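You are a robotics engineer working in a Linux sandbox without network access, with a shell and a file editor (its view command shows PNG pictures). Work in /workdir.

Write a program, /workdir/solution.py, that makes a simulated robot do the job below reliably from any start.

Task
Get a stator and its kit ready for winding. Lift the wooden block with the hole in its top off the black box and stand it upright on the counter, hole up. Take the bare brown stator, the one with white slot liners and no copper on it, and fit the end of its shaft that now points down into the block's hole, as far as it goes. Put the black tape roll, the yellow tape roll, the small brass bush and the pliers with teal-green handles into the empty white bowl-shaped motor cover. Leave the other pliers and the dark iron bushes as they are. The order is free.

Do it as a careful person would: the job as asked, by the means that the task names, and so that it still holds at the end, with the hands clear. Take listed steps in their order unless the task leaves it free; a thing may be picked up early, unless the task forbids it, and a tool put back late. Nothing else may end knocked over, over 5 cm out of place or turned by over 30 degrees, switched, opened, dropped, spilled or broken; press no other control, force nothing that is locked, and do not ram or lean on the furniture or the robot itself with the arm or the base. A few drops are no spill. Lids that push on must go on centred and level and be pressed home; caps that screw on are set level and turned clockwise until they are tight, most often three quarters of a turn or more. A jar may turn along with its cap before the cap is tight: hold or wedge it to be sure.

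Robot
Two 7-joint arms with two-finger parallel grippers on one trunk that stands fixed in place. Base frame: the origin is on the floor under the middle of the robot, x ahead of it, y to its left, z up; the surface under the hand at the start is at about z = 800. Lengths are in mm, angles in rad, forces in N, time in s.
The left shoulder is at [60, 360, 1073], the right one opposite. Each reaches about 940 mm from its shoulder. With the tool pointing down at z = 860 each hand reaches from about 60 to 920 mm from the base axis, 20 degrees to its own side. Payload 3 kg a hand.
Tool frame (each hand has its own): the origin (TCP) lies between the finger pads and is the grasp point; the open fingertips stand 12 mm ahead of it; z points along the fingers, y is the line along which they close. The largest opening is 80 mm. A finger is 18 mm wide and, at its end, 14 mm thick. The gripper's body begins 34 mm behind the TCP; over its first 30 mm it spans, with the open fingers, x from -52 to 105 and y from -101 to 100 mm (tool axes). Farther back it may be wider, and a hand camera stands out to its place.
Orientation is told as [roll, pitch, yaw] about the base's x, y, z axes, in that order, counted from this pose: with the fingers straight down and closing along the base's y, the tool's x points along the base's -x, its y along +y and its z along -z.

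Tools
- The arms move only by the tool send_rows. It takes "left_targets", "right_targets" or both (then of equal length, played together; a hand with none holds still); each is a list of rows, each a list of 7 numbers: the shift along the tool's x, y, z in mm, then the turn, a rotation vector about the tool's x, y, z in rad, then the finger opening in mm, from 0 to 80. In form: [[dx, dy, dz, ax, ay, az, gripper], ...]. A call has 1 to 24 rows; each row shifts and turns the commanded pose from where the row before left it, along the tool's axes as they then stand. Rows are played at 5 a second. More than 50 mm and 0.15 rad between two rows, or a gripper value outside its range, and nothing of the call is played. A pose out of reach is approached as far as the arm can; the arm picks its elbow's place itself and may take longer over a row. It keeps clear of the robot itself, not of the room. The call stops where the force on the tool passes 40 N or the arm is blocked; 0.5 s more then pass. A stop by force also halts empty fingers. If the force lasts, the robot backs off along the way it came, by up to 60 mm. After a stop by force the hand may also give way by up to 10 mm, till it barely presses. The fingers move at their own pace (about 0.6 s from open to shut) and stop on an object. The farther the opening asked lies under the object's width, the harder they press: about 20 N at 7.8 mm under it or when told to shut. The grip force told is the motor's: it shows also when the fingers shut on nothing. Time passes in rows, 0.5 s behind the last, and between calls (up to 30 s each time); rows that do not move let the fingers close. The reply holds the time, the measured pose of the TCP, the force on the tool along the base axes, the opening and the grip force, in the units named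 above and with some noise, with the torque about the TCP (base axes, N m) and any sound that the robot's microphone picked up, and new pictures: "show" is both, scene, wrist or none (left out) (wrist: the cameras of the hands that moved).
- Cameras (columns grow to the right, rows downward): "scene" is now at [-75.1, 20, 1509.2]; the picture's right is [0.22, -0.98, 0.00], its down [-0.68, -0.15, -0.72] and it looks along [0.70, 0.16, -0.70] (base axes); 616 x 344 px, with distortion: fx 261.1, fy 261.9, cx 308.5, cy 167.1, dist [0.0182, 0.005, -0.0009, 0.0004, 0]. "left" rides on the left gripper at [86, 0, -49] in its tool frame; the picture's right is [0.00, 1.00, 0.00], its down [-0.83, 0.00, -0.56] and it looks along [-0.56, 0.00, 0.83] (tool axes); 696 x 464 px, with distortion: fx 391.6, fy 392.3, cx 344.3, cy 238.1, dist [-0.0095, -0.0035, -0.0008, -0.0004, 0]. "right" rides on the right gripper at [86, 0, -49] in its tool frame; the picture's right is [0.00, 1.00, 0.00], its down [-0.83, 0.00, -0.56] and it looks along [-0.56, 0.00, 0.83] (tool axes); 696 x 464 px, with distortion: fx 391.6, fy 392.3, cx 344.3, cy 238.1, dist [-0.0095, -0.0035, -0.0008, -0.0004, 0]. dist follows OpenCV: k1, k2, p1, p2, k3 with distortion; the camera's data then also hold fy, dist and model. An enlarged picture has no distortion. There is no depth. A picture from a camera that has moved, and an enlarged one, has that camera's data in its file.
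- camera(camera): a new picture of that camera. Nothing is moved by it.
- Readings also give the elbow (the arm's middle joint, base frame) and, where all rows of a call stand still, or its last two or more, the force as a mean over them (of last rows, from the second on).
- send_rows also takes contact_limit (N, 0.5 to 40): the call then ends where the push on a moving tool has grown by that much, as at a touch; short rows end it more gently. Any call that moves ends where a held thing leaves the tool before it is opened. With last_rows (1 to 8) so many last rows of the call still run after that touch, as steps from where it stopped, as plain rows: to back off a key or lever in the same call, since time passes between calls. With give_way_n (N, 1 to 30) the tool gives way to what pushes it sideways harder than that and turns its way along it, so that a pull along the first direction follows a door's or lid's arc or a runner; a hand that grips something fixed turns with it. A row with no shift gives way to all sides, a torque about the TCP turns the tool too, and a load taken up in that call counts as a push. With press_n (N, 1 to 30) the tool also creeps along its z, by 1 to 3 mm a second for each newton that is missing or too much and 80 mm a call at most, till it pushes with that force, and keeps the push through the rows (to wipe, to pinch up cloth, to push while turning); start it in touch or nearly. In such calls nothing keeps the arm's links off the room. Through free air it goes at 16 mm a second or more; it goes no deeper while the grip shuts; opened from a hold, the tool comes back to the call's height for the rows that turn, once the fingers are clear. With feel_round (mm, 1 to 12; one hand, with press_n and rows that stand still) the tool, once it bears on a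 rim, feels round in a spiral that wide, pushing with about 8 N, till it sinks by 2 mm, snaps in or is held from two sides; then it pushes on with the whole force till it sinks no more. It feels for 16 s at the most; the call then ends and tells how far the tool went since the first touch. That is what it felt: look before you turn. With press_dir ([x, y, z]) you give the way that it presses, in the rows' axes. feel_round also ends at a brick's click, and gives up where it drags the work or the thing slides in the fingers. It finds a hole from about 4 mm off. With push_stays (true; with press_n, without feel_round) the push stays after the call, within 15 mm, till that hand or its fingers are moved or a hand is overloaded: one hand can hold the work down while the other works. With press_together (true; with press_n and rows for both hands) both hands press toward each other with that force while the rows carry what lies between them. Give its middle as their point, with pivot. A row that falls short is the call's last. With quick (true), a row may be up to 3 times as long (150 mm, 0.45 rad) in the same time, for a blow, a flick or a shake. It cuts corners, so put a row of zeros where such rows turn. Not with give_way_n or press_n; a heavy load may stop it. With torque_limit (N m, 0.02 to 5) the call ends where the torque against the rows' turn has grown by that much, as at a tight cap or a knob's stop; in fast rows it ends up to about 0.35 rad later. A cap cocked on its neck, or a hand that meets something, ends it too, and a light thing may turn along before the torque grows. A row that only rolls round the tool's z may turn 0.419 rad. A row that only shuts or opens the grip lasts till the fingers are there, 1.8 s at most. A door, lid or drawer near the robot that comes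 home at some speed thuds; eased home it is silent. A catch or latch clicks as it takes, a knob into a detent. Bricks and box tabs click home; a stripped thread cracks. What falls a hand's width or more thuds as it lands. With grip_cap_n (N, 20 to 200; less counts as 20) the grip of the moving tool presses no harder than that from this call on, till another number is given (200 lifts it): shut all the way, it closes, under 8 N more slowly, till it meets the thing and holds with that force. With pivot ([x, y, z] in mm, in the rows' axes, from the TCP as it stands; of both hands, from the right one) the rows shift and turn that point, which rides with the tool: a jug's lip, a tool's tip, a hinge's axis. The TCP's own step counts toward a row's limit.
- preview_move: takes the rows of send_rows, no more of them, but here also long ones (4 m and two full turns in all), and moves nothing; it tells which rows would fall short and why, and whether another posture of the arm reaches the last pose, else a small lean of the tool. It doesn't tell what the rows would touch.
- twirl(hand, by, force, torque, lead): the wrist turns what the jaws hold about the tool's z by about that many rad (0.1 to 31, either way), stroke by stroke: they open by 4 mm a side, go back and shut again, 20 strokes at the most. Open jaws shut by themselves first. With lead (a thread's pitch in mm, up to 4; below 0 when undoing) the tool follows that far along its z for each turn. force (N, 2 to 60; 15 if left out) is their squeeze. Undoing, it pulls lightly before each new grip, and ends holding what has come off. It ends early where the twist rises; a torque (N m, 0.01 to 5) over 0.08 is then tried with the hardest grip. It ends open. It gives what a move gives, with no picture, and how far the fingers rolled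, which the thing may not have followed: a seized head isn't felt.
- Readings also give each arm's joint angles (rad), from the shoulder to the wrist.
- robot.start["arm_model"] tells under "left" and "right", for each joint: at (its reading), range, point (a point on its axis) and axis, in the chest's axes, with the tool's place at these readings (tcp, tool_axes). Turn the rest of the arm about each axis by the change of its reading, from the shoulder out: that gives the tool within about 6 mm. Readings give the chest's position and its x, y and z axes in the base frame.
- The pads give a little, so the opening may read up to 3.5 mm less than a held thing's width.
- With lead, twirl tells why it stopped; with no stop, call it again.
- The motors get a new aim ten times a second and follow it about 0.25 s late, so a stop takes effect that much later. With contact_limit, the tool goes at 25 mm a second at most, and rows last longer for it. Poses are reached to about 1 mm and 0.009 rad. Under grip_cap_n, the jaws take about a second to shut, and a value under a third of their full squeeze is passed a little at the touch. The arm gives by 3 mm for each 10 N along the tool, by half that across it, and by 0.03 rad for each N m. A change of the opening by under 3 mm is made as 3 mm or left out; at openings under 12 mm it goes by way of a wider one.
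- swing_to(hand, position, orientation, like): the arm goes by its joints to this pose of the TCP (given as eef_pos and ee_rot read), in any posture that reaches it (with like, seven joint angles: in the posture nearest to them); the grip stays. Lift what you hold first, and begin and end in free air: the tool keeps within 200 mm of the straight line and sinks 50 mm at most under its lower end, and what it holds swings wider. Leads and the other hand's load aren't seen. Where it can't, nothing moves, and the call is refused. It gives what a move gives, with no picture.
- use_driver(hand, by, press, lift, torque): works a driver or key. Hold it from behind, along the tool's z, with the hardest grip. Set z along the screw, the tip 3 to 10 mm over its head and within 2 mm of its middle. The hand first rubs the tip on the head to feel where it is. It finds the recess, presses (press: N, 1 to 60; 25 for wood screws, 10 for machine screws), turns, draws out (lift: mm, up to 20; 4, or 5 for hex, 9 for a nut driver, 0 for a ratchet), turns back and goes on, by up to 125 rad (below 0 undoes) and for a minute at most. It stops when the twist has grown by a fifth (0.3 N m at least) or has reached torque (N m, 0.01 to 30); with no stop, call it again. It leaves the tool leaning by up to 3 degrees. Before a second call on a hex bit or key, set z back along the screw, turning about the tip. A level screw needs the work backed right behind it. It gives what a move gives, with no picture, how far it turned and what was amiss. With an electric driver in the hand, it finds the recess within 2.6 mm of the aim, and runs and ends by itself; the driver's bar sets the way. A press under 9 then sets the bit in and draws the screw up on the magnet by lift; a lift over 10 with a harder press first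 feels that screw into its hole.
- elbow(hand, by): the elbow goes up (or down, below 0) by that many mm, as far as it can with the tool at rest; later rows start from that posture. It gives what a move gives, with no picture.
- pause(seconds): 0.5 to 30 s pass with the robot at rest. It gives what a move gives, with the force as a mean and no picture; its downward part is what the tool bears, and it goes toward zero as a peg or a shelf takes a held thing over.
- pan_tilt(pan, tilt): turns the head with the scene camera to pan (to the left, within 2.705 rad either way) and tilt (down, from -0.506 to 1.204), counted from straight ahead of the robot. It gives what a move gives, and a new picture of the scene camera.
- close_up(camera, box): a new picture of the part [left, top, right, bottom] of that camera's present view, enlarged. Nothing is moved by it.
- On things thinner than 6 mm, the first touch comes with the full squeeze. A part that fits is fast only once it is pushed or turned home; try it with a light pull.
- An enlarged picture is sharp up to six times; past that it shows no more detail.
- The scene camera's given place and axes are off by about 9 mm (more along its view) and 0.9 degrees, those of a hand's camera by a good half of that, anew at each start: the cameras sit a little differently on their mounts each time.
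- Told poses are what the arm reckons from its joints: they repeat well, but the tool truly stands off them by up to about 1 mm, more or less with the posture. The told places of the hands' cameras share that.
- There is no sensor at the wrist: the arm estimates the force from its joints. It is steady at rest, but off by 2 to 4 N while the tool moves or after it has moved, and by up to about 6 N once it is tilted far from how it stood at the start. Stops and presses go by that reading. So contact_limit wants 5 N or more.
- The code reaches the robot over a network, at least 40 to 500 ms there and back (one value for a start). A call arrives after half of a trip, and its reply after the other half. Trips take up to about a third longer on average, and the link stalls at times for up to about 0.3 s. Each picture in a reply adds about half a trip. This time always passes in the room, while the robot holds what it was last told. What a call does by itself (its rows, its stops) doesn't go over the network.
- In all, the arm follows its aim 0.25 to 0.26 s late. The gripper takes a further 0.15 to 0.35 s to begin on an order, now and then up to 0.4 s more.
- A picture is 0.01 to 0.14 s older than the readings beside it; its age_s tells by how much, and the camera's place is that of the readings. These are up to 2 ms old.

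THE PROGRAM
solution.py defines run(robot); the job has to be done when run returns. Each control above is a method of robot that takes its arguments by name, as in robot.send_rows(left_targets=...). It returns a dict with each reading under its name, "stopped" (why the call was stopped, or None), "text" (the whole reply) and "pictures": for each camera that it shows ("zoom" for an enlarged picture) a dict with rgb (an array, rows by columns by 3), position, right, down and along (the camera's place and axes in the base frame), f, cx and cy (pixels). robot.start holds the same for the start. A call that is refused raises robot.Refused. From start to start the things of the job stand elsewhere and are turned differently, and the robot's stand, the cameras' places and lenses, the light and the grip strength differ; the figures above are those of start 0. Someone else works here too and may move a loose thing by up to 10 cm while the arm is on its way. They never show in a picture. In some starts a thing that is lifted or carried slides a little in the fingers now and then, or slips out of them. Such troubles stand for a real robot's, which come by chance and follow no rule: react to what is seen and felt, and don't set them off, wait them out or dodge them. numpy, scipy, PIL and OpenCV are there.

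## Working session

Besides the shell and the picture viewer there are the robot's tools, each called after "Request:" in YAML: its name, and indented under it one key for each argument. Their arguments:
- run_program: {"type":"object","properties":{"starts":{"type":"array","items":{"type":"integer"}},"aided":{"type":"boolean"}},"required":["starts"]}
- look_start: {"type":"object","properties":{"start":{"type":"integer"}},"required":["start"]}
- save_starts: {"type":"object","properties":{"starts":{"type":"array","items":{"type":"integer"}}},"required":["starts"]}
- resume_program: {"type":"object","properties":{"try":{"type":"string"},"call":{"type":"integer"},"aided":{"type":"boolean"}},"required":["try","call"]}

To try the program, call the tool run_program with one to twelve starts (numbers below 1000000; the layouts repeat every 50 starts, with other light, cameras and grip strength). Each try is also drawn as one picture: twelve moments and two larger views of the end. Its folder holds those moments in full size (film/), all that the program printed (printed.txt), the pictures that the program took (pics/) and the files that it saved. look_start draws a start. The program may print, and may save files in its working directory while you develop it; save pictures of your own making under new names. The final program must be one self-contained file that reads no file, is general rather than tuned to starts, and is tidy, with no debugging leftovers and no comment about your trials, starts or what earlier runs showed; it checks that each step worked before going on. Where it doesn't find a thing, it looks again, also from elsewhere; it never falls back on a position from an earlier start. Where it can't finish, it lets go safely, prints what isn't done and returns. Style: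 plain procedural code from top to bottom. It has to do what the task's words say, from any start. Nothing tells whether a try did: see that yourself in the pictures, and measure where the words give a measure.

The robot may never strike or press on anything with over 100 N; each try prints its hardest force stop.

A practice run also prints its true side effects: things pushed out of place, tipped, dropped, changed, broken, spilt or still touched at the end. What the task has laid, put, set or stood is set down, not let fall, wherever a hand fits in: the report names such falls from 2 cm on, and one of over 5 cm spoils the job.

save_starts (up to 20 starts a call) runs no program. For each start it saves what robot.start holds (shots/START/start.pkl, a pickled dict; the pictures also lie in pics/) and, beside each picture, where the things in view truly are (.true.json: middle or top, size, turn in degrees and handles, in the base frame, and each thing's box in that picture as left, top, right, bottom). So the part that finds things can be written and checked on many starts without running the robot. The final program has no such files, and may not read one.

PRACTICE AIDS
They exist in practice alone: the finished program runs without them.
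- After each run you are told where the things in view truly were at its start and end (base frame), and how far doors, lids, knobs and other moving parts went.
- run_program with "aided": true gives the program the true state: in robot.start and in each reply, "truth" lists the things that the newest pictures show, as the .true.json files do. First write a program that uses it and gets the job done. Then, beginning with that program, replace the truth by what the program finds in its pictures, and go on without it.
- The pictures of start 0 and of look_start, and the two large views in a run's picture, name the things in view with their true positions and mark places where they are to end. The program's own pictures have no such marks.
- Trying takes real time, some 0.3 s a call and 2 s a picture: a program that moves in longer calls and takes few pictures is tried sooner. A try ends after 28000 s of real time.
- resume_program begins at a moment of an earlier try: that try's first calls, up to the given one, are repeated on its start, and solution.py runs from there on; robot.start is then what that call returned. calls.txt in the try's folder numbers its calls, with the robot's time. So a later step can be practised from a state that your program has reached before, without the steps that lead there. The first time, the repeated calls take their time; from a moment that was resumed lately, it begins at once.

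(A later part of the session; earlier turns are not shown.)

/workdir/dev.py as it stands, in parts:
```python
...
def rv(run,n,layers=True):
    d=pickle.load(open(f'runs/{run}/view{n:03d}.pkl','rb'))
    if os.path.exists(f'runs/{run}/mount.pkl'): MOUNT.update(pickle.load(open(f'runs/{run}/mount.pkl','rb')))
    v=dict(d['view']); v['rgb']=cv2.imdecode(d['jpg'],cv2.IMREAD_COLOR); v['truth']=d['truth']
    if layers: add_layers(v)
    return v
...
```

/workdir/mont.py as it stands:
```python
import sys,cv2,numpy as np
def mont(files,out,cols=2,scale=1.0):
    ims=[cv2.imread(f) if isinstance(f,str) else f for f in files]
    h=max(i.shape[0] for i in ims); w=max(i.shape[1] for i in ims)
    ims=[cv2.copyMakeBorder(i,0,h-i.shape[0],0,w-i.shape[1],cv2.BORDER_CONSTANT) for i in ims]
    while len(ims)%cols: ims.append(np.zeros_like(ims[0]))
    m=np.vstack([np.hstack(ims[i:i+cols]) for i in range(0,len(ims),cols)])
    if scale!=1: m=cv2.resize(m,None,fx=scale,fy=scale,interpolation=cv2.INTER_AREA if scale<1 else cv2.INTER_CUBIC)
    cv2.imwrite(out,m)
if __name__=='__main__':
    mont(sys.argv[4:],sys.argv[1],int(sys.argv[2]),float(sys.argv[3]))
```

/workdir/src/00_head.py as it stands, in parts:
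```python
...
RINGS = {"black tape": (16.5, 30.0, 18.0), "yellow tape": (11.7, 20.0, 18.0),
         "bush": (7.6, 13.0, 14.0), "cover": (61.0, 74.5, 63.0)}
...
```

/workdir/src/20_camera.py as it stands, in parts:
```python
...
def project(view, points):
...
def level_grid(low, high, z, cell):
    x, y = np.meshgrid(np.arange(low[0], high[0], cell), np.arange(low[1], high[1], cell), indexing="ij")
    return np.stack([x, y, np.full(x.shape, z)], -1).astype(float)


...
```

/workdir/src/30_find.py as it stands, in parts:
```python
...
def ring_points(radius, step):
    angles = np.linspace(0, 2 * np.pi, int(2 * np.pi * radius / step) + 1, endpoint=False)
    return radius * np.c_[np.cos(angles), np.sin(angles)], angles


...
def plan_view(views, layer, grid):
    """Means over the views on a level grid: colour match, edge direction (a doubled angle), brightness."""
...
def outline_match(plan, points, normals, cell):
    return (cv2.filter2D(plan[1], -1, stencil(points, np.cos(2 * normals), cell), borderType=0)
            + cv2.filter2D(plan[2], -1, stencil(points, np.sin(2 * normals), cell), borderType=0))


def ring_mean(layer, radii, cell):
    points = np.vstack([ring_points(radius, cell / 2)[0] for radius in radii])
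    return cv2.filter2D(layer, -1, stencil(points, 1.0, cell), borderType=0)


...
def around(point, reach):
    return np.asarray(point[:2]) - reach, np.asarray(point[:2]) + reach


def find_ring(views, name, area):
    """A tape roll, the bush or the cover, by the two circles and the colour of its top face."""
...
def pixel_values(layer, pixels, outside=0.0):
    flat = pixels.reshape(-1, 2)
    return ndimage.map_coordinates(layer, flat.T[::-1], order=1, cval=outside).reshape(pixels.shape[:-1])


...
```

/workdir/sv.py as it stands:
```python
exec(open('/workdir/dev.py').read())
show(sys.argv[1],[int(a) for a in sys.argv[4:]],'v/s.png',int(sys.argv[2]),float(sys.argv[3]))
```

View /workdir/v/s.png

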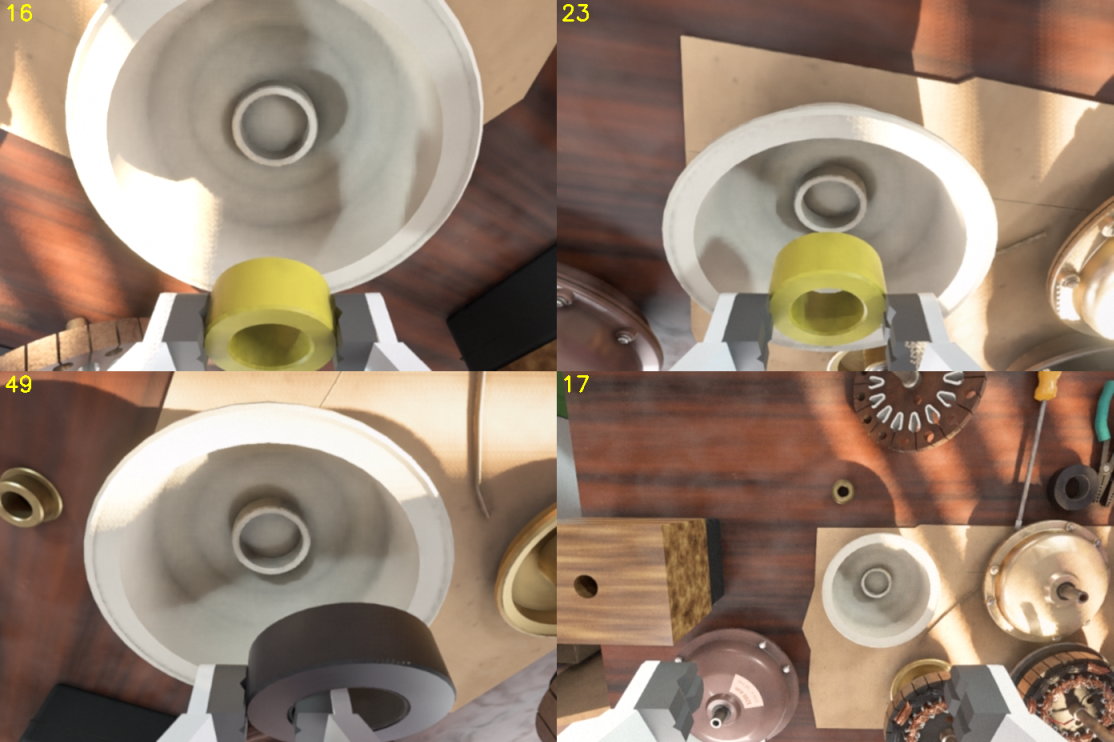

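```bash
cd /workdir && sed -n '263,352p;480,491p' runs/009_start0/log.txt | cut -c1-200
```

```text
677 travel [left,[[491.8,317.4,947.0],rpy[0.00,-0.15,-0.52]]] -> True [493.3,316.9,947.5] F[0.40,-1.40,0.30] gap 80.0
677 find [[view75],black tape] -> {score=0.43 at=[501.0,337.0,818.0]} TRUE [502.0, 336.0, 809.0] -79.0 0
679 find [[view76],black tape] -> {score=0.37 at=[500.0,335.5,818.0]} TRUE [502.0, 336.0, 809.0] -79.0 0
685 feel_to [left,[[489.2,316.9,817.0],rpy[0.00,-0.15,-0.52]],7] -> 0.54 [489.7,316.9,817.3] F[0.10,-2.00,0.40] gap 25.8
686 set_fingers [left,0] -> 14.7 [489.5,316.9,817.4] F[0.10,-2.00,0.80] gap 14.7
686 take [black tape] -> left 
688 plan_berth [left,black tape,[1.48,21.4,8.1],[-0.15,0.00]] -> [0.17,[[642.3,68.8,838.0],rpy[0.00,0.00,-1.05]]] 
693 travel [left,[[642.3,68.8,913.0],rpy[0.00,0.00,-1.05]]] -> True [643.6,69.3,912.7] F[2.10,-0.40,0.10] gap 13.8
693 find [[view77],cover] -> None TRUE [640.0, 70.0, 807.0] -90.0 None
696   SOUND ['heard: thud']
696   STOP left stopped in row 6 (left hand): the held thing left the tool; the commanded pose is now the  [614.0,114.7,1074.5] [0.3, -0.8, 1.6]
700 travel [right,[[586.9,5.5,1161.7],rpy[0.00,0.39,0.00]]] -> False [568.8,-35.8,1169.2] F[-1.00,-1.00,-0.40] gap 80.0
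708 travel [right,[[629.9,2.92,1168.1],rpy[-0.00,0.29,1.40]]] -> True [630.0,2.30,1167.4] F[-0.60,-1.40,0.80] gap 80.0
708 find [[view78,view79],cover] -> {score=0.49 at=[641.5,70.0,863.0]} TRUE [640.0, 70.0, 807.0] -90.0 None
708 plan_berth [left,black tape,[1.48,21.4,8.1],[-0.15,0.00]] -> [0.17,[[642.3,68.8,838.0],rpy[0.00,0.00,-1.05]]] 
713 travel [left,[[642.3,68.8,913.0],rpy[0.00,0.00,-1.05]]] -> False [553.4,202.5,1089.5] F[0.80,0.00,-0.20] gap 0.0
715 set_fingers [left,26] -> 25.9 [553.3,202.5,1089.5] F[0.80,0.00,-0.10] gap 25.9
717 put_away [black tape] -> False 
717 plan_grasp [bush] -> [0.55,left,0.00,-0.15] 
725 travel [left,[[515.0,22.0,947.0],rpy[0.00,-0.15,0.00]]] -> True [514.3,22.1,947.1] F[1.80,-0.90,-0.30] gap 80.0
725 find [[view80],bush] -> {score=0.64 at=[513.5,21.0,814.0]} TRUE [515.0, 21.0, 807.0] 117.0 0
727 find [[view81],bush] -> {score=0.59 at=[512.5,21.0,814.0]} TRUE [515.0, 21.0, 807.0] 117.0 0
731 feel_to [left,[[512.5,21.0,817.0],rpy[0.00,-0.15,0.00]],7] -> 0.41 [512.6,21.0,816.6] F[1.20,-1.60,0.60] gap 46.1
733 set_fingers [left,0] -> 23.7 [512.3,20.8,816.4] F[1.10,-1.60,0.90] gap 23.7
733 take [bush] -> left 
734 plan_berth [left,bush,[1.45,0.18,11.3],[-0.14,0.00]] -> [0.20,[[626.2,87.9,838.0],rpy[0.00,0.00,-0.87]]] 
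738 travel [left,[[626.2,87.9,913.0],rpy[0.00,0.00,-0.87]]] -> True [626.2,87.6,912.6] F[1.00,-1.30,0.40] gap 23.7
738 find [[view82],cover] -> {score=0.19 at=[638.0,72.0,863.0]} TRUE [640.0, 70.0, 807.0] -90.0 None
743   STOP left stopped in row 5 (left hand): the force on the tool changed by as much as was asked; the c [623.4,89.5,854.1] [1.7, -1.3, 0.2]
744   STOP left stopped in row 1 (left hand): the force on the tool changed by as much as was asked; the c [623.3,89.4,854.0] [1.8, -1.1, 0.5]
744 feel_to [left,[[622.7,89.9,826.0],rpy[0.00,0.00,-0.87]],6] -> 28.0 [623.3,89.4,854.0] F[1.80,-1.10,0.50] gap 23.7
746 set_fingers [left,28.7] -> 28.6 [623.3,89.4,854.0] F[1.60,-1.10,0.60] gap 28.6
748 in_cover [view83,bush] -> True TRUE [611.0, 104.0, 833.0] 42.0 20
748 put_away [bush] -> True 
748 plan_grasp [block] -> [0.00,right,0.00,0.01] 
757 travel [right,[[574.5,-228.5,1079.0],rpy[0.00,0.00,1.57]]] -> True [573.4,-229.9,1078.0] F[0.00,-1.00,0.70] gap 80.0
757 find [[view84],block] -> {score=0.46 at=[611.0,-230.5,955.0] yaw=1.57} TRUE [610.0, -230.0, 905.0] -90.0 0
759 find [[view85],block] -> {score=0.33 at=[611.0,-231.0,955.0] yaw=1.58} TRUE [610.0, -230.0, 905.0] -90.0 0
764 feel_to [right,[[575.0,-231.5,949.0],rpy[0.00,0.00,1.58]],7] -> 0.47 [575.0,-231.9,949.2] F[-0.50,-0.20,0.80] gap 57.9
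765 set_fingers [right,0] -> 48.2 [575.2,-231.9,949.2] F[-0.30,-0.80,1.00] gap 48.2
765 take [block] -> right 
765 plan_stand [right,{score=0.33 at=[611.0,-231.0,955.0] yaw=1.58}] -> [[416.7,-225.9,894.2],rpy[0.00,-0.00,1.59]] 
773 travel [right,[[416.7,-225.9,916.2],rpy[0.00,-0.00,1.59]]] -> True [416.9,-225.4,915.2] F[-0.70,0.50,-10.0] gap 48.2
775   STOP right stopped in row 3 (right hand): the force on the tool changed by as much as was asked; the  [415.9,-226.8,895.8] [0.3, -0.1, -10.0]
777   STOP right stopped in row 1 (right hand): the force on the tool changed by as much as was asked; the  [416.0,-226.6,894.5] [1.3, -0.4, -10.8]
777 feel_to [right,[[416.7,-225.9,888.2],rpy[0.00,-0.00,1.59]],14] -> 6.4 [416.0,-226.6,894.5] F[1.30,-0.40,-10.8] gap 48.0
779 set_fingers [right,58] -> 57.9 [417.5,-226.4,894.6] F[1.40,0.30,0.40] gap 57.9
781 find [[view86],block] -> {score=0.49 at=[454.7,-224.4,900.0] yaw=1.59} TRUE [454.0, -223.0, 850.0] -89.0 0
781 stand_block [] -> True 
781 plan_grasp [stator] -> [0.00,right,1.57,0.00] 
785 travel [right,[[391.2,-0.48,1017.4],rpy[-0.01,-0.54,1.57]]] -> True [392.5,-0.50,1018.8] F[-1.90,-0.50,-0.60] gap 80.0
785 find [[view87],stator] -> {score=0.34 at=[393.8,93.0,857.8] axis=[-0.00,-0.51,0.86]} TRUE [392.0, 90.0, 866.0] -82.0 31
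787 find [[view88],stator] -> None TRUE [392.0, 90.0, 866.0] -82.0 31
790 take [stator] -> None 
790 seat_stator [] -> False 
793 travel [right,[[365.1,93.0,1161.7],rpy[0.00,0.39,0.00]]] -> True [364.9,92.1,1162.1] F[-1.50,-2.00,0.40] gap 80.0
797 travel [right,[[382.2,25.9,1168.1],rpy[-0.00,0.29,1.40]]] -> True [381.9,26.4,1168.2] F[0.90,0.00,0.20] gap 80.0
797 find [[view89,view90],stator] -> {score=0.29 at=[392.6,97.6,855.6] axis=[0.00,-0.51,0.86]} TRUE [392.0, 90.0, 866.0] -82.0 31
797 plan_grasp [stator] -> [0.00,right,1.57,0.00] 
801 travel [right,[[392.9,0.49,1018.3],rpy[0.00,-0.54,1.57]]] -> True [392.4,0.50,1018.6] F[-2.00,-0.70,0.10] gap 80.0
801 find [[view91],stator] -> {score=0.35 at=[393.4,94.8,858.8] axis=[-0.01,-0.52,0.86]} TRUE [392.0, 90.0, 866.0] -82.0 31
804 find [[view92],stator] -> None TRUE [392.0, 90.0, 866.0] -82.0 31
806 take [stator] -> None 
806 seat_stator [] -> False 
810 travel [right,[[364.8,94.8,1161.7],rpy[0.00,0.39,0.00]]] -> True [366.0,95.1,1161.8] F[-1.60,-1.70,-0.30] gap 80.0
814 travel [right,[[381.9,27.7,1168.1],rpy[-0.00,0.29,1.40]]] -> True [382.0,27.0,1168.8] F[-0.10,-1.40,0.20] gap 80.0
814 find [[view93,view94],stator] -> {score=0.29 at=[392.7,97.5,855.3] axis=[-0.00,-0.52,0.86]} TRUE [392.0, 90.0, 866.0] -82.0 31
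814 plan_grasp [stator] -> [0.00,right,1.57,0.00] 
818 travel [right,[[392.6,-0.47,1017.5],rpy[-0.00,-0.54,1.57]]] -> True [392.5,0.20,1017.7] F[-1.80,0.60,-0.20] gap 80.0
818 find [[view95],stator] -> {score=0.34 at=[393.5,94.0,859.0] axis=[-0.01,-0.51,0.86]} TRUE [392.0, 90.0, 866.0] -82.0 31
821 find [[view96],stator] -> {score=0.40 at=[393.5,95.1,857.8] axis=[-0.01,-0.51,0.86]} TRUE [392.0, 90.0, 866.0] -82.0 31
826 feel_to [right,[[393.1,64.5,908.8],rpy[-0.01,-0.54,1.57]],7] -> 1.15 [393.2,63.6,908.2] F[-2.20,0.30,-1.00] gap 49.9
829 set_fingers [right,0] -> 14.9 [392.7,63.6,908.4] F[-3.50,-1.20,0.10] gap 14.9
829 take [stator] -> right 
839 travel [right,[[453.8,-225.7,1055.1],rpy[0.00,0.00,1.57]]] -> True [452.9,-224.4,1056.7] F[0.00,-0.90,-13.2] gap 14.9
839 upright_stator [view97,[454.7,-224.4,995.5]] -> {score=0.33 at=[454.7,-223.3,995.8] axis=[0.00,-0.01,1.00]} TRUE [453.0, -223.0, 1006.0] -83.0 0
843 feel_to [right,[[452.8,-224.9,1001.4],rpy[0.00,0.01,1.57]],8] -> 0.67 [453.4,-225.1,1001.7] F[-1.20,-1.20,-13.6] gap 14.9
845 feel_to [right,[[452.8,-224.9,982.4],rpy[0.00,0.01,1.57]],20] -> 0.76 [452.4,-225.5,982.7] F[-0.40,-0.60,-13.4] gap 14.9
856 travel [left,[[426.7,-195.2,1161.7],rpy[0.00,0.39,0.00]]] -> True [426.2,-195.3,1162.5] F[1.30,0.20,-0.80] gap 80.0
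861 travel [left,[[440.9,164.6,1168.1],rpy[-0.00,0.29,1.40]]] -> True [441.2,163.7,1168.0] F[0.50,-1.30,0.20] gap 80.0
861 find [[view98,view99],block] -> {score=0.57 at=[453.7,-222.4,900.0] yaw=1.59} TRUE [454.0, -223.0, 850.0] -89.0 0
869 travel [right,[[451.8,-223.5,1056.4],rpy[0.00,0.00,1.57]]] -> True [451.6,-223.7,1055.9] F[-0.80,-1.10,-13.0] gap 14.9
869 upright_stator [view100,[453.7,-222.4,995.5]] -> {score=0.32 at=[454.2,-224.1,994.0] axis=[-0.00,0.00,1.00]} TRUE [452.0, -223.0, 1004.0] -84.0 0
874 feel_to [right,[[451.3,-222.3,1002.4],rpy[-0.00,0.00,1.58]],8] -> 0.89 [450.5,-222.6,1002.1] F[-0.20,-0.40,-14.1] gap 14.9
876   STOP right stopped in row 2 (right hand): the force on the tool changed by as much as was asked; the  [451.8,-221.7,993.3] [0.1, -0.5, -10.8]
878   STOP right stopped in row 1 (right hand): the force on the tool changed by as much as was asked; the  [451.4,-222.1,993.3] [-0.8, 0.0, -12.0]
878 feel_to [right,[[451.3,-222.3,983.4],rpy[-0.00,0.00,1.58]],20] -> 9.9 [451.4,-222.1,993.3] F[-0.80,0.00,-12.0] gap 14.9
880 set_fingers [right,50] -> 49.9 [451.4,-222.1,993.3] F[-0.70,-0.70,0.90] gap 49.9
882 upright_stator [view101,[453.7,-222.4,937.5]] -> {score=0.40 at=[453.7,-225.5,921.5] axis=[-0.01,-0.00,1.00]} TRUE [452.0, -226.0, 931.0] -83.0 0
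882 seat_stator [] -> False 
1246 feel_to [left,[[485.5,213.0,817.0],rpy[0.00,0.00,-1.83]],7] -> 0.37 [485.4,213.2,817.3] F[-0.80,-1.70,2.00] gap 54.1
1248 set_fingers [left,0] -> 36.6 [485.7,213.5,817.5] F[-0.90,-1.40,2.00] gap 36.6
1248 take [yellow tape] -> left 
1250 plan_berth [left,yellow tape,[-0.49,-0.02,8.5],[-0.01,0.00]] -> [0.15,[[623.5,54.9,838.0],rpy[0.00,0.00,-2.44]]] 
1254 travel [left,[[623.5,54.9,913.0],rpy[0.00,0.00,-2.44]]] -> True [623.6,53.8,913.1] F[0.20,-1.60,0.30] gap 36.6
1254 find [[view157],cover] -> {score=0.18 at=[641.0,71.5,863.0]} TRUE [640.0, 70.0, 807.0] -90.0 None
1258   STOP left stopped in row 5 (left hand): the force on the tool changed by as much as was asked; the c [623.3,57.1,853.3] [0.4, -1.4, 1.1]
1259   STOP left stopped in row 2 (left hand): the force on the tool changed by as much as was asked; the c [623.3,56.9,853.1] [0.6, -1.4, 1.5]
1259 feel_to [left,[[623.0,56.4,826.0],rpy[0.00,0.00,-2.44]],6] -> 27.1 [623.3,56.9,853.1] F[0.60,-1.40,1.50] gap 36.6
1261 set_fingers [left,41.6] -> 41.6 [623.4,56.9,853.1] F[0.60,-1.30,0.90] gap 41.6
1263 in_cover [view158,yellow tape] -> True TRUE [620.0, 42.0, 825.0] 135.0 90
1263 put_away [yellow tape] -> True 
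```

```bash
cd /workdir && sed -n '592,661p' runs/009_start0/log.txt | cut -c1-200
```

```text
1605 plan_grasp [pliers] -> [7.7,left,0.00,0.30] 
1613 travel [left,[[404.1,378.7,947.9],rpy[0.12,0.30,-0.09]]] -> True [403.9,376.3,947.3] F[0.40,0.70,0.60] gap 79.5
1613 find [[view234],pliers] -> {score=1.00 at=[405.2,377.7,808.2] roll=0.19 yaw=-0.04} TRUE [450.0, 366.0, 808.0] -3.0 18
1616 find [[view235],pliers] -> {score=1.00 at=[404.8,377.6,810.5] roll=0.22 yaw=-0.04} TRUE [450.0, 366.0, 808.0] -3.0 18
1620   STOP left stopped in row 3 (left hand): the force on the tool changed by as much as was asked; the c [405.3,377.7,817.8] [1.0, 0.0, 1.4]
1622   STOP left stopped in row 1 (left hand): the force on the tool changed by as much as was asked; the c [405.3,377.4,817.8] [0.5, 0.3, 1.7]
1622 feel_to [left,[[404.8,377.6,816.0],rpy[0.08,0.30,-0.04]],7] -> 1.86 [405.3,377.4,817.8] F[0.50,0.30,1.70] gap 61.6
1624 set_fingers [left,0] -> 46.9 [405.4,377.2,818.1] F[0.20,-0.10,4.0] gap 46.9
1624 take [pliers] -> left 
1626 plan_berth [left,pliers,[-4.4,-0.88,16.0],[0.30,-0.08]] -> [0.66,[[618.0,134.6,875.0],rpy[-0.08,0.72,-1.22]]] 
1631 travel [left,[[618.0,134.6,950.0],rpy[-0.08,0.72,-1.22]]] -> True [618.6,134.4,951.1] F[0.70,0.60,0.40] gap 45.1
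1631 find [[view236],cover] -> None TRUE [640.0, 70.0, 807.0] -90.0 None
1640 travel [right,[[586.5,6.8,1161.7],rpy[0.00,0.39,0.00]]] -> True [586.6,6.2,1162.3] F[-0.50,-1.20,0.10] gap 79.8
1645 travel [right,[[629.4,4.4,1168.1],rpy[-0.00,0.29,1.40]]] -> True [629.6,5.6,1166.6] F[-0.10,-0.30,1.10] gap 79.8
1645 find [[view237,view238],cover] -> {score=0.51 at=[641.0,70.0,863.0]} TRUE [640.0, 70.0, 807.0] -90.0 None
1645 plan_berth [left,pliers,[-4.4,-0.88,16.0],[0.30,-0.08]] -> [0.66,[[618.0,133.1,875.0],rpy[-0.08,0.72,-1.22]]] 
1648 travel [left,[[618.0,133.1,950.0],rpy[-0.08,0.72,-1.22]]] -> False [513.3,275.9,1118.4] F[1.30,-0.60,-0.60] gap 45.0
1648 plan_berth [left,pliers,[-4.4,-0.88,16.0],[0.30,-0.08]] -> [0.66,[[618.0,133.1,875.0],rpy[-0.08,0.72,-1.22]]] 
1650 travel [left,[[618.0,133.1,950.0],rpy[-0.08,0.72,-1.22]]] -> False [513.4,276.0,1119.0] F[1.50,-0.50,-0.70] gap 45.0
1650 plan_berth [left,pliers,[-4.4,-0.88,16.0],[0.30,-0.08]] -> [0.66,[[618.0,133.1,875.0],rpy[-0.08,0.72,-1.22]]] 
1651 travel [left,[[618.0,133.1,950.0],rpy[-0.08,0.72,-1.22]]] -> False [513.4,276.0,1118.9] F[1.60,-0.50,-0.70] gap 45.0
1659 travel [left,[[405.4,377.2,848.1],rpy[0.08,0.30,-0.05]]] -> True [405.4,377.4,848.8] F[0.40,-2.10,-1.10] gap 45.0
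1661   STOP left stopped in row 4 (left hand): the force on the tool changed by as much as was asked; the c [405.5,376.9,821.4] [1.4, -0.3, 1.1]
1662 feel_to [left,[[405.4,377.2,818.1],rpy[0.08,0.30,-0.05]],15] -> 3.22 [405.6,376.9,821.3] F[-2.00,0.90,12.4] gap 44.6
1665 set_fingers [left,62] -> 61.6 [405.7,376.9,821.4] F[1.30,-0.50,0.80] gap 61.6
1667 put_away [pliers] -> False 
1669 travel [left,[[376.2,377.6,1161.7],rpy[0.00,0.39,0.00]]] -> True [377.5,376.3,1162.1] F[1.10,-0.60,-0.40] gap 79.5
1673 travel [left,[[393.3,310.5,1168.1],rpy[-0.00,0.29,1.40]]] -> True [393.8,310.5,1168.1] F[-0.10,-1.70,0.20] gap 79.5
1673 find [[view239,view240],pliers] -> {score=1.00 at=[405.4,376.4,815.5] roll=0.39 yaw=-0.10} TRUE [452.0, 362.0, 807.0] -6.0 17
1673 plan_grasp [pliers] -> [7.4,left,0.00,0.30] 
1678 travel [left,[[405.4,376.4,947.9],rpy[0.12,0.30,-0.10]]] -> True [405.7,377.0,947.4] F[0.10,-0.10,-0.20] gap 79.5
1678 find [[view241],pliers] -> {score=1.00 at=[407.2,376.2,807.6] roll=0.18 yaw=-0.09} TRUE [452.0, 362.0, 807.0] -6.0 17
1680 find [[view242],pliers] -> {score=1.00 at=[407.2,376.5,809.8] roll=0.22 yaw=-0.09} TRUE [452.0, 362.0, 807.0] -6.0 17
1684   STOP left stopped in row 3 (left hand): the force on the tool changed by as much as was asked; the c [407.1,376.5,817.8] [0.4, -0.7, 1.6]
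1686 feel_to [left,[[407.2,376.5,815.9],rpy[0.08,0.30,-0.09]],7] -> 1.20 [407.2,376.5,817.1] F[-0.60,-0.10,5.4] gap 61.3
1687 set_fingers [left,0] -> 48.2 [407.7,375.6,816.7] F[0.70,-2.40,5.0] gap 48.2
1687 take [pliers] -> left 
1689 plan_berth [left,pliers,[-4.1,-0.22,15.4],[0.30,-0.07]] -> [0.66,[[618.0,133.1,875.0],rpy[-0.07,0.72,-1.22]]] 
1694 travel [left,[[618.0,133.1,950.0],rpy[-0.07,0.72,-1.22]]] -> True [619.1,135.3,950.5] F[-0.30,0.80,-0.10] gap 48.0
1694 find [[view243],cover] -> None TRUE [640.0, 70.0, 807.0] -90.0 None
1698   SOUND ['heard: thud']
1698   STOP left stopped in row 9 (left hand): the held thing left the tool; the commanded pose is now the  [510.3,282.5,1144.2] [1.4, -0.7, 0.5]
1701 travel [right,[[586.5,5.5,1161.7],rpy[0.00,0.39,0.00]]] -> True [585.7,6.4,1161.1] F[-1.50,-0.60,-0.40] gap 79.8
1707 travel [right,[[629.4,2.92,1168.1],rpy[-0.00,0.29,1.40]]] -> True [629.4,2.90,1168.4] F[-1.10,0.20,2.50] gap 79.8
1707 find [[view244,view245],cover] -> {score=0.51 at=[641.5,69.5,863.0]} TRUE [640.0, 70.0, 807.0] -90.0 None
1707 plan_berth [left,pliers,[-4.1,-0.22,15.4],[0.30,-0.07]] -> [0.67,[[618.5,132.6,875.0],rpy[-0.07,0.72,-1.22]]] 
1711 travel [left,[[618.5,132.6,950.0],rpy[-0.07,0.72,-1.22]]] -> False [514.0,274.9,1118.6] F[-0.60,-1.10,0.90] gap 0.0
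1713 set_fingers [left,62] -> 62.4 [513.9,275.0,1118.6] F[-0.70,-0.70,0.90] gap 62.4
1715 put_away [pliers] -> False 
1721 travel [left,[[485.3,274.9,1161.7],rpy[0.00,0.39,0.00]]] -> True [484.8,274.7,1162.3] F[1.40,-1.20,0.90] gap 80.0
1725 travel [left,[[502.4,207.8,1168.1],rpy[-0.00,0.29,1.40]]] -> True [502.9,208.1,1167.3] F[0.60,-1.10,-0.50] gap 80.0
1725 find [[view246,view247],pliers] -> {score=0.95 at=[515.1,243.4,818.1] roll=0.40 yaw=-0.52} TRUE [543.0, 229.0, 812.0] -47.0 166
1725 plan_grasp [pliers] -> [9.3,left,0.00,-0.30] 
1730 travel [left,[[515.1,243.4,947.9],rpy[0.12,-0.30,-0.52]]] -> True [515.1,243.8,948.6] F[1.00,-1.70,1.00] gap 80.0
1730 find [[view248],pliers] -> {score=1.00 at=[521.5,239.0,805.4] roll=0.22 yaw=-0.66} TRUE [543.0, 229.0, 812.0] -47.0 166
1734 find [[view249],pliers] -> {score=0.84 at=[495.8,259.4,817.9] roll=0.27 yaw=-0.75} TRUE [543.0, 229.0, 812.0] -47.0 166
1736 take [pliers] -> None 
1736 put_away [pliers] -> False 
1736 plan_grasp [pliers] -> [3.36,left,0.00,-0.30] 
1738 travel [left,[[495.8,259.4,946.8],rpy[0.09,-0.30,-0.75]]] -> True [494.8,258.9,946.8] F[0.50,-0.90,0.20] gap 80.0
1738 find [[view250],pliers] -> {score=1.00 at=[520.4,239.6,806.0] roll=0.16 yaw=-0.76} TRUE [543.0, 229.0, 812.0] -47.0 166
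1740 take [pliers] -> None 
1740 put_away [pliers] -> False 
1740 plan_grasp [pliers] -> [16.6,left,0.00,-0.30] 
1742 travel [left,[[520.4,239.6,945.1],rpy[0.06,-0.30,-0.76]]] -> True [521.0,239.3,944.7] F[0.20,-2.00,0.00] gap 80.0
1742 find [[view251],pliers] -> None TRUE [543.0, 229.0, 812.0] -47.0 166
1744 take [pliers] -> None 
1744 put_away [pliers] -> False 
1750 travel [right,[[440.3,-40.5,1175.3],rpy[0.00,0.20,0.00]]] -> True [441.4,-40.2,1174.6] F[-1.10,-1.20,-0.30] gap 79.8
1754 cpu 138.485749603
```

```bash
cd /workdir && sed -n '492,511p' runs/009_start0/log.txt | cut -c1-190 | sed 's/\[\[view[0-9,view]*\]/[views/'; cat > t5.py <<'E'
exec(open('/workdir/dev.py').read())
for n in (16,23,30,37,49,56,82,157,236,243,17,18):
    v=rv('009_start0',n)
    r=find_ring([v],'cover',around((640,70),130))
    inner,outer,h=RINGS['cover']
    g=level_grid(*around((640,70),80),863,0.5); plan=plan_view([v],'cover',g)
    hole, rim = (outline_match(plan, *ring_points(q, .25), .5)[150:170,150:170].max() for q in (inner, outer))
    col=ring_mean(plan[0], np.linspace(inner + 1.5, outer - 1.5, 3), .5)[160,160]
    g=level_grid(*around((640,70),81),863,1.5); plan=plan_view([v],'cover',g)
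    hole2, rim2 = (outline_match(plan, *ring_points(q, .75), 1.5)[50:58,50:58].max() for q in (inner, outer))
    pts=np.c_[ring_points(67,10)[0]+(640,70)]; pts=np.c_[pts,np.full(len(pts),863)]
    L=np.array([pixel_values(v['log'][...,c],project(v,pts),np.nan) for c in range(3)])
    print(n,round(r['score'],2),r['at'],'hole %.2f rim %.2f col %.2f | %.2f %.2f'%(hole,rim,col,hole2,rim2),'g',np.nanpercentile(L[1],[20,50,80]),'pct',np.percentile(v['log'][...,1],[10,30,60]),'red',np.nanpercentile(L[0]-L[1],[20,80]),'warm',np.nanpercentile(L[1]-L[2],[20,80]))
E
python3 t5.py
```

```text
1269 travel [left,[[524.7,202.5,1161.7],rpy[0.00,0.39,0.00]]] -> True [524.5,203.0,1161.4] F[1.80,0.00,-0.30] gap 79.5
1273 travel [left,[[541.8,135.4,1168.1],rpy[-0.00,0.29,1.40]]] -> True [541.3,134.8,1168.1] F[1.10,-1.10,0.80] gap 79.5
1273 find [views,black tape] -> None TRUE [631.0, 88.0, 825.0] -91.0 19
1279 travel [left,[[541.8,269.6,1168.1],rpy[0.00,0.29,-1.40]]] -> True [542.1,269.4,1167.7] F[1.30,-1.60,1.20] gap 79.5
1279 find [views,black tape] -> None TRUE [631.0, 88.0, 825.0] -91.0 19
1287 travel [right,[[503.8,5.4,1179.1],rpy[0.00,0.15,-1.20]]] -> True [502.9,3.60,1179.5] F[-1.00,0.50,-0.30] gap 79.8
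1292 travel [right,[[624.5,-200.0,1164.8],rpy[0.00,0.34,0.00]]] -> True [623.5,-198.5,1164.5] F[-1.00,-0.70,-0.60] gap 79.8
1294 travel [right,[[558.9,0.00,1153.5],rpy[0.00,0.54,0.00]]] -> True [559.5,-0.70,1154.1] F[-0.80,-2.50,-1.00] gap 79.8
1297 travel [right,[[546.4,30.0,1187.2],rpy[0.00,0.04,0.00]]] -> True [546.8,30.7,1187.1] F[-0.10,0.20,0.70] gap 79.8
1301 travel [right,[[601.2,-59.0,1183.1],rpy[0.00,0.09,1.50]]] -> True [601.5,-59.4,1184.2] F[-0.80,0.30,0.20] gap 79.8
1304 travel [right,[[623.0,-107.5,1175.3],rpy[0.00,0.19,2.70]]] -> True [623.1,-107.5,1175.2] F[-0.80,-0.70,0.60] gap 79.8
1313 travel [left,[[570.8,400.0,1156.0],rpy[0.00,0.50,0.00]]] -> True [571.7,400.5,1155.8] F[1.90,-1.30,0.90] gap 79.5
1317 travel [left,[[529.6,247.4,1179.1],rpy[0.00,0.15,1.40]]] -> True [529.3,247.8,1179.5] F[0.70,-1.70,-0.20] gap 79.5
1321 travel [left,[[628.6,170.0,1153.5],rpy[0.00,0.54,0.00]]] -> True [628.7,169.0,1152.8] F[1.10,-0.20,1.10] gap 79.5
1323 travel [left,[[546.4,270.0,1187.2],rpy[0.00,0.04,0.00]]] -> True [545.5,270.2,1187.9] F[1.00,-1.30,0.70] gap 79.5
1327 travel [left,[[621.2,309.0,1183.1],rpy[-0.00,0.09,-1.50]]] -> True [621.7,308.8,1182.4] F[0.20,-0.90,-0.10] gap 79.5
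1331 travel [left,[[623.0,307.5,1175.3],rpy[0.00,0.19,-2.70]]] -> True [623.8,308.1,1176.5] F[0.30,-1.50,1.30] gap 79.5
1331 find [views,black tape] -> None TRUE [631.0, 88.0, 825.0] -91.0 19
1331 take [black tape] -> None 
1331 put_away [black tape] -> False 
16 0.15 [640.5  71.5 863. ] hole 0.27 rim 0.53 col 0.62 | 0.21 0.42 g [5.24 5.39 5.57] pct [4.23 4.79 5.12] red [-0.    0.05] warm [0.   0.07]
23 0.17 [638.   69.5 863. ] hole 0.42 rim 0.50 col 0.64 | 0.41 0.51 g [5.21 5.41 5.57] pct [4.28 4.58 5.02] red [0.   0.03] warm [0.   0.06]
30 0.1 [638.   68.5 863. ] hole 0.32 rim 0.50 col 0.56 | 0.29 0.44 g [4.92 5.41 5.57] pct [4.36 4.65 5.1 ] red [0.   0.05] warm [0.   0.06]
37 0.15 [641.   71.5 863. ] hole 0.23 rim 0.43 col 0.58 | 0.26 0.43 g [5.11 5.26 5.52] pct [4.17 4.65 4.99] red [0.01 0.06] warm [0.01 0.06]
49 0.16 [639.  71. 863.] hole 0.32 rim 0.53 col 0.60 | 0.36 0.47 g [4.37 5.33 5.55] pct [4.13 4.43 5.01] red [0.01 0.05] warm [-0.    0.04]
56 0.16 [639.   71.5 863. ] hole 0.35 rim 0.57 col 0.61 | 0.36 0.44 g [4.4  5.37 5.57] pct [4.16 4.48 5.06] red [0.   0.05] warm [-0.    0.04]
82 0.19 [638.  72. 863.] hole 0.42 rim 0.59 col 0.62 | 0.43 0.60 g [5.3  5.49 5.57] pct [4.32 4.58 5.09] red [0.   0.03] warm [0.   0.04]
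157 0.18 [641.   71.5 863. ] hole 0.35 rim 0.52 col 0.66 | 0.31 0.42 g [5.15 5.19 5.55] pct [4.   4.49 4.91] red [0.01 0.05] warm [0.01 0.07]
236 0.01 [666. 114. 863.] hole 0.10 rim 0.06 col 0.08 | 0.09 0.03 g [4.94 5.25 5.57] pct [4.35 4.61 5.01] red [-0.32  0.04] warm [0.   0.16]
243 0.01 [620.5 291.5 863. ] hole 0.13 rim 0.06 col 0.09 | 0.11 0.03 g [5.06 5.42 5.57] pct [4.43 4.68 5.08] red [-0.52  0.04] warm [0.   0.15]
17 0.53 [639.5  70.  863. ] hole 0.45 rim 0.73 col 1.00 | 0.46 0.70 g [5.41 5.42 5.56] pct [4.21 4.46 4.83] red [0.01 0.04] warm [0.03 0.07]
18 0.51 [640.5  69.5 863. ] hole 0.43 rim 0.74 col 1.00 | 0.43 0.71 g [5.45 5.47 5.57] pct [4.18 4.47 4.73] red [0.   0.04] warm [0.   0.07]
```

```bash
cd /workdir && python3 sv.py 009_start0 3 0.62 234 235 236 243 97 101 88 246 249
```

```text
(no output)
```

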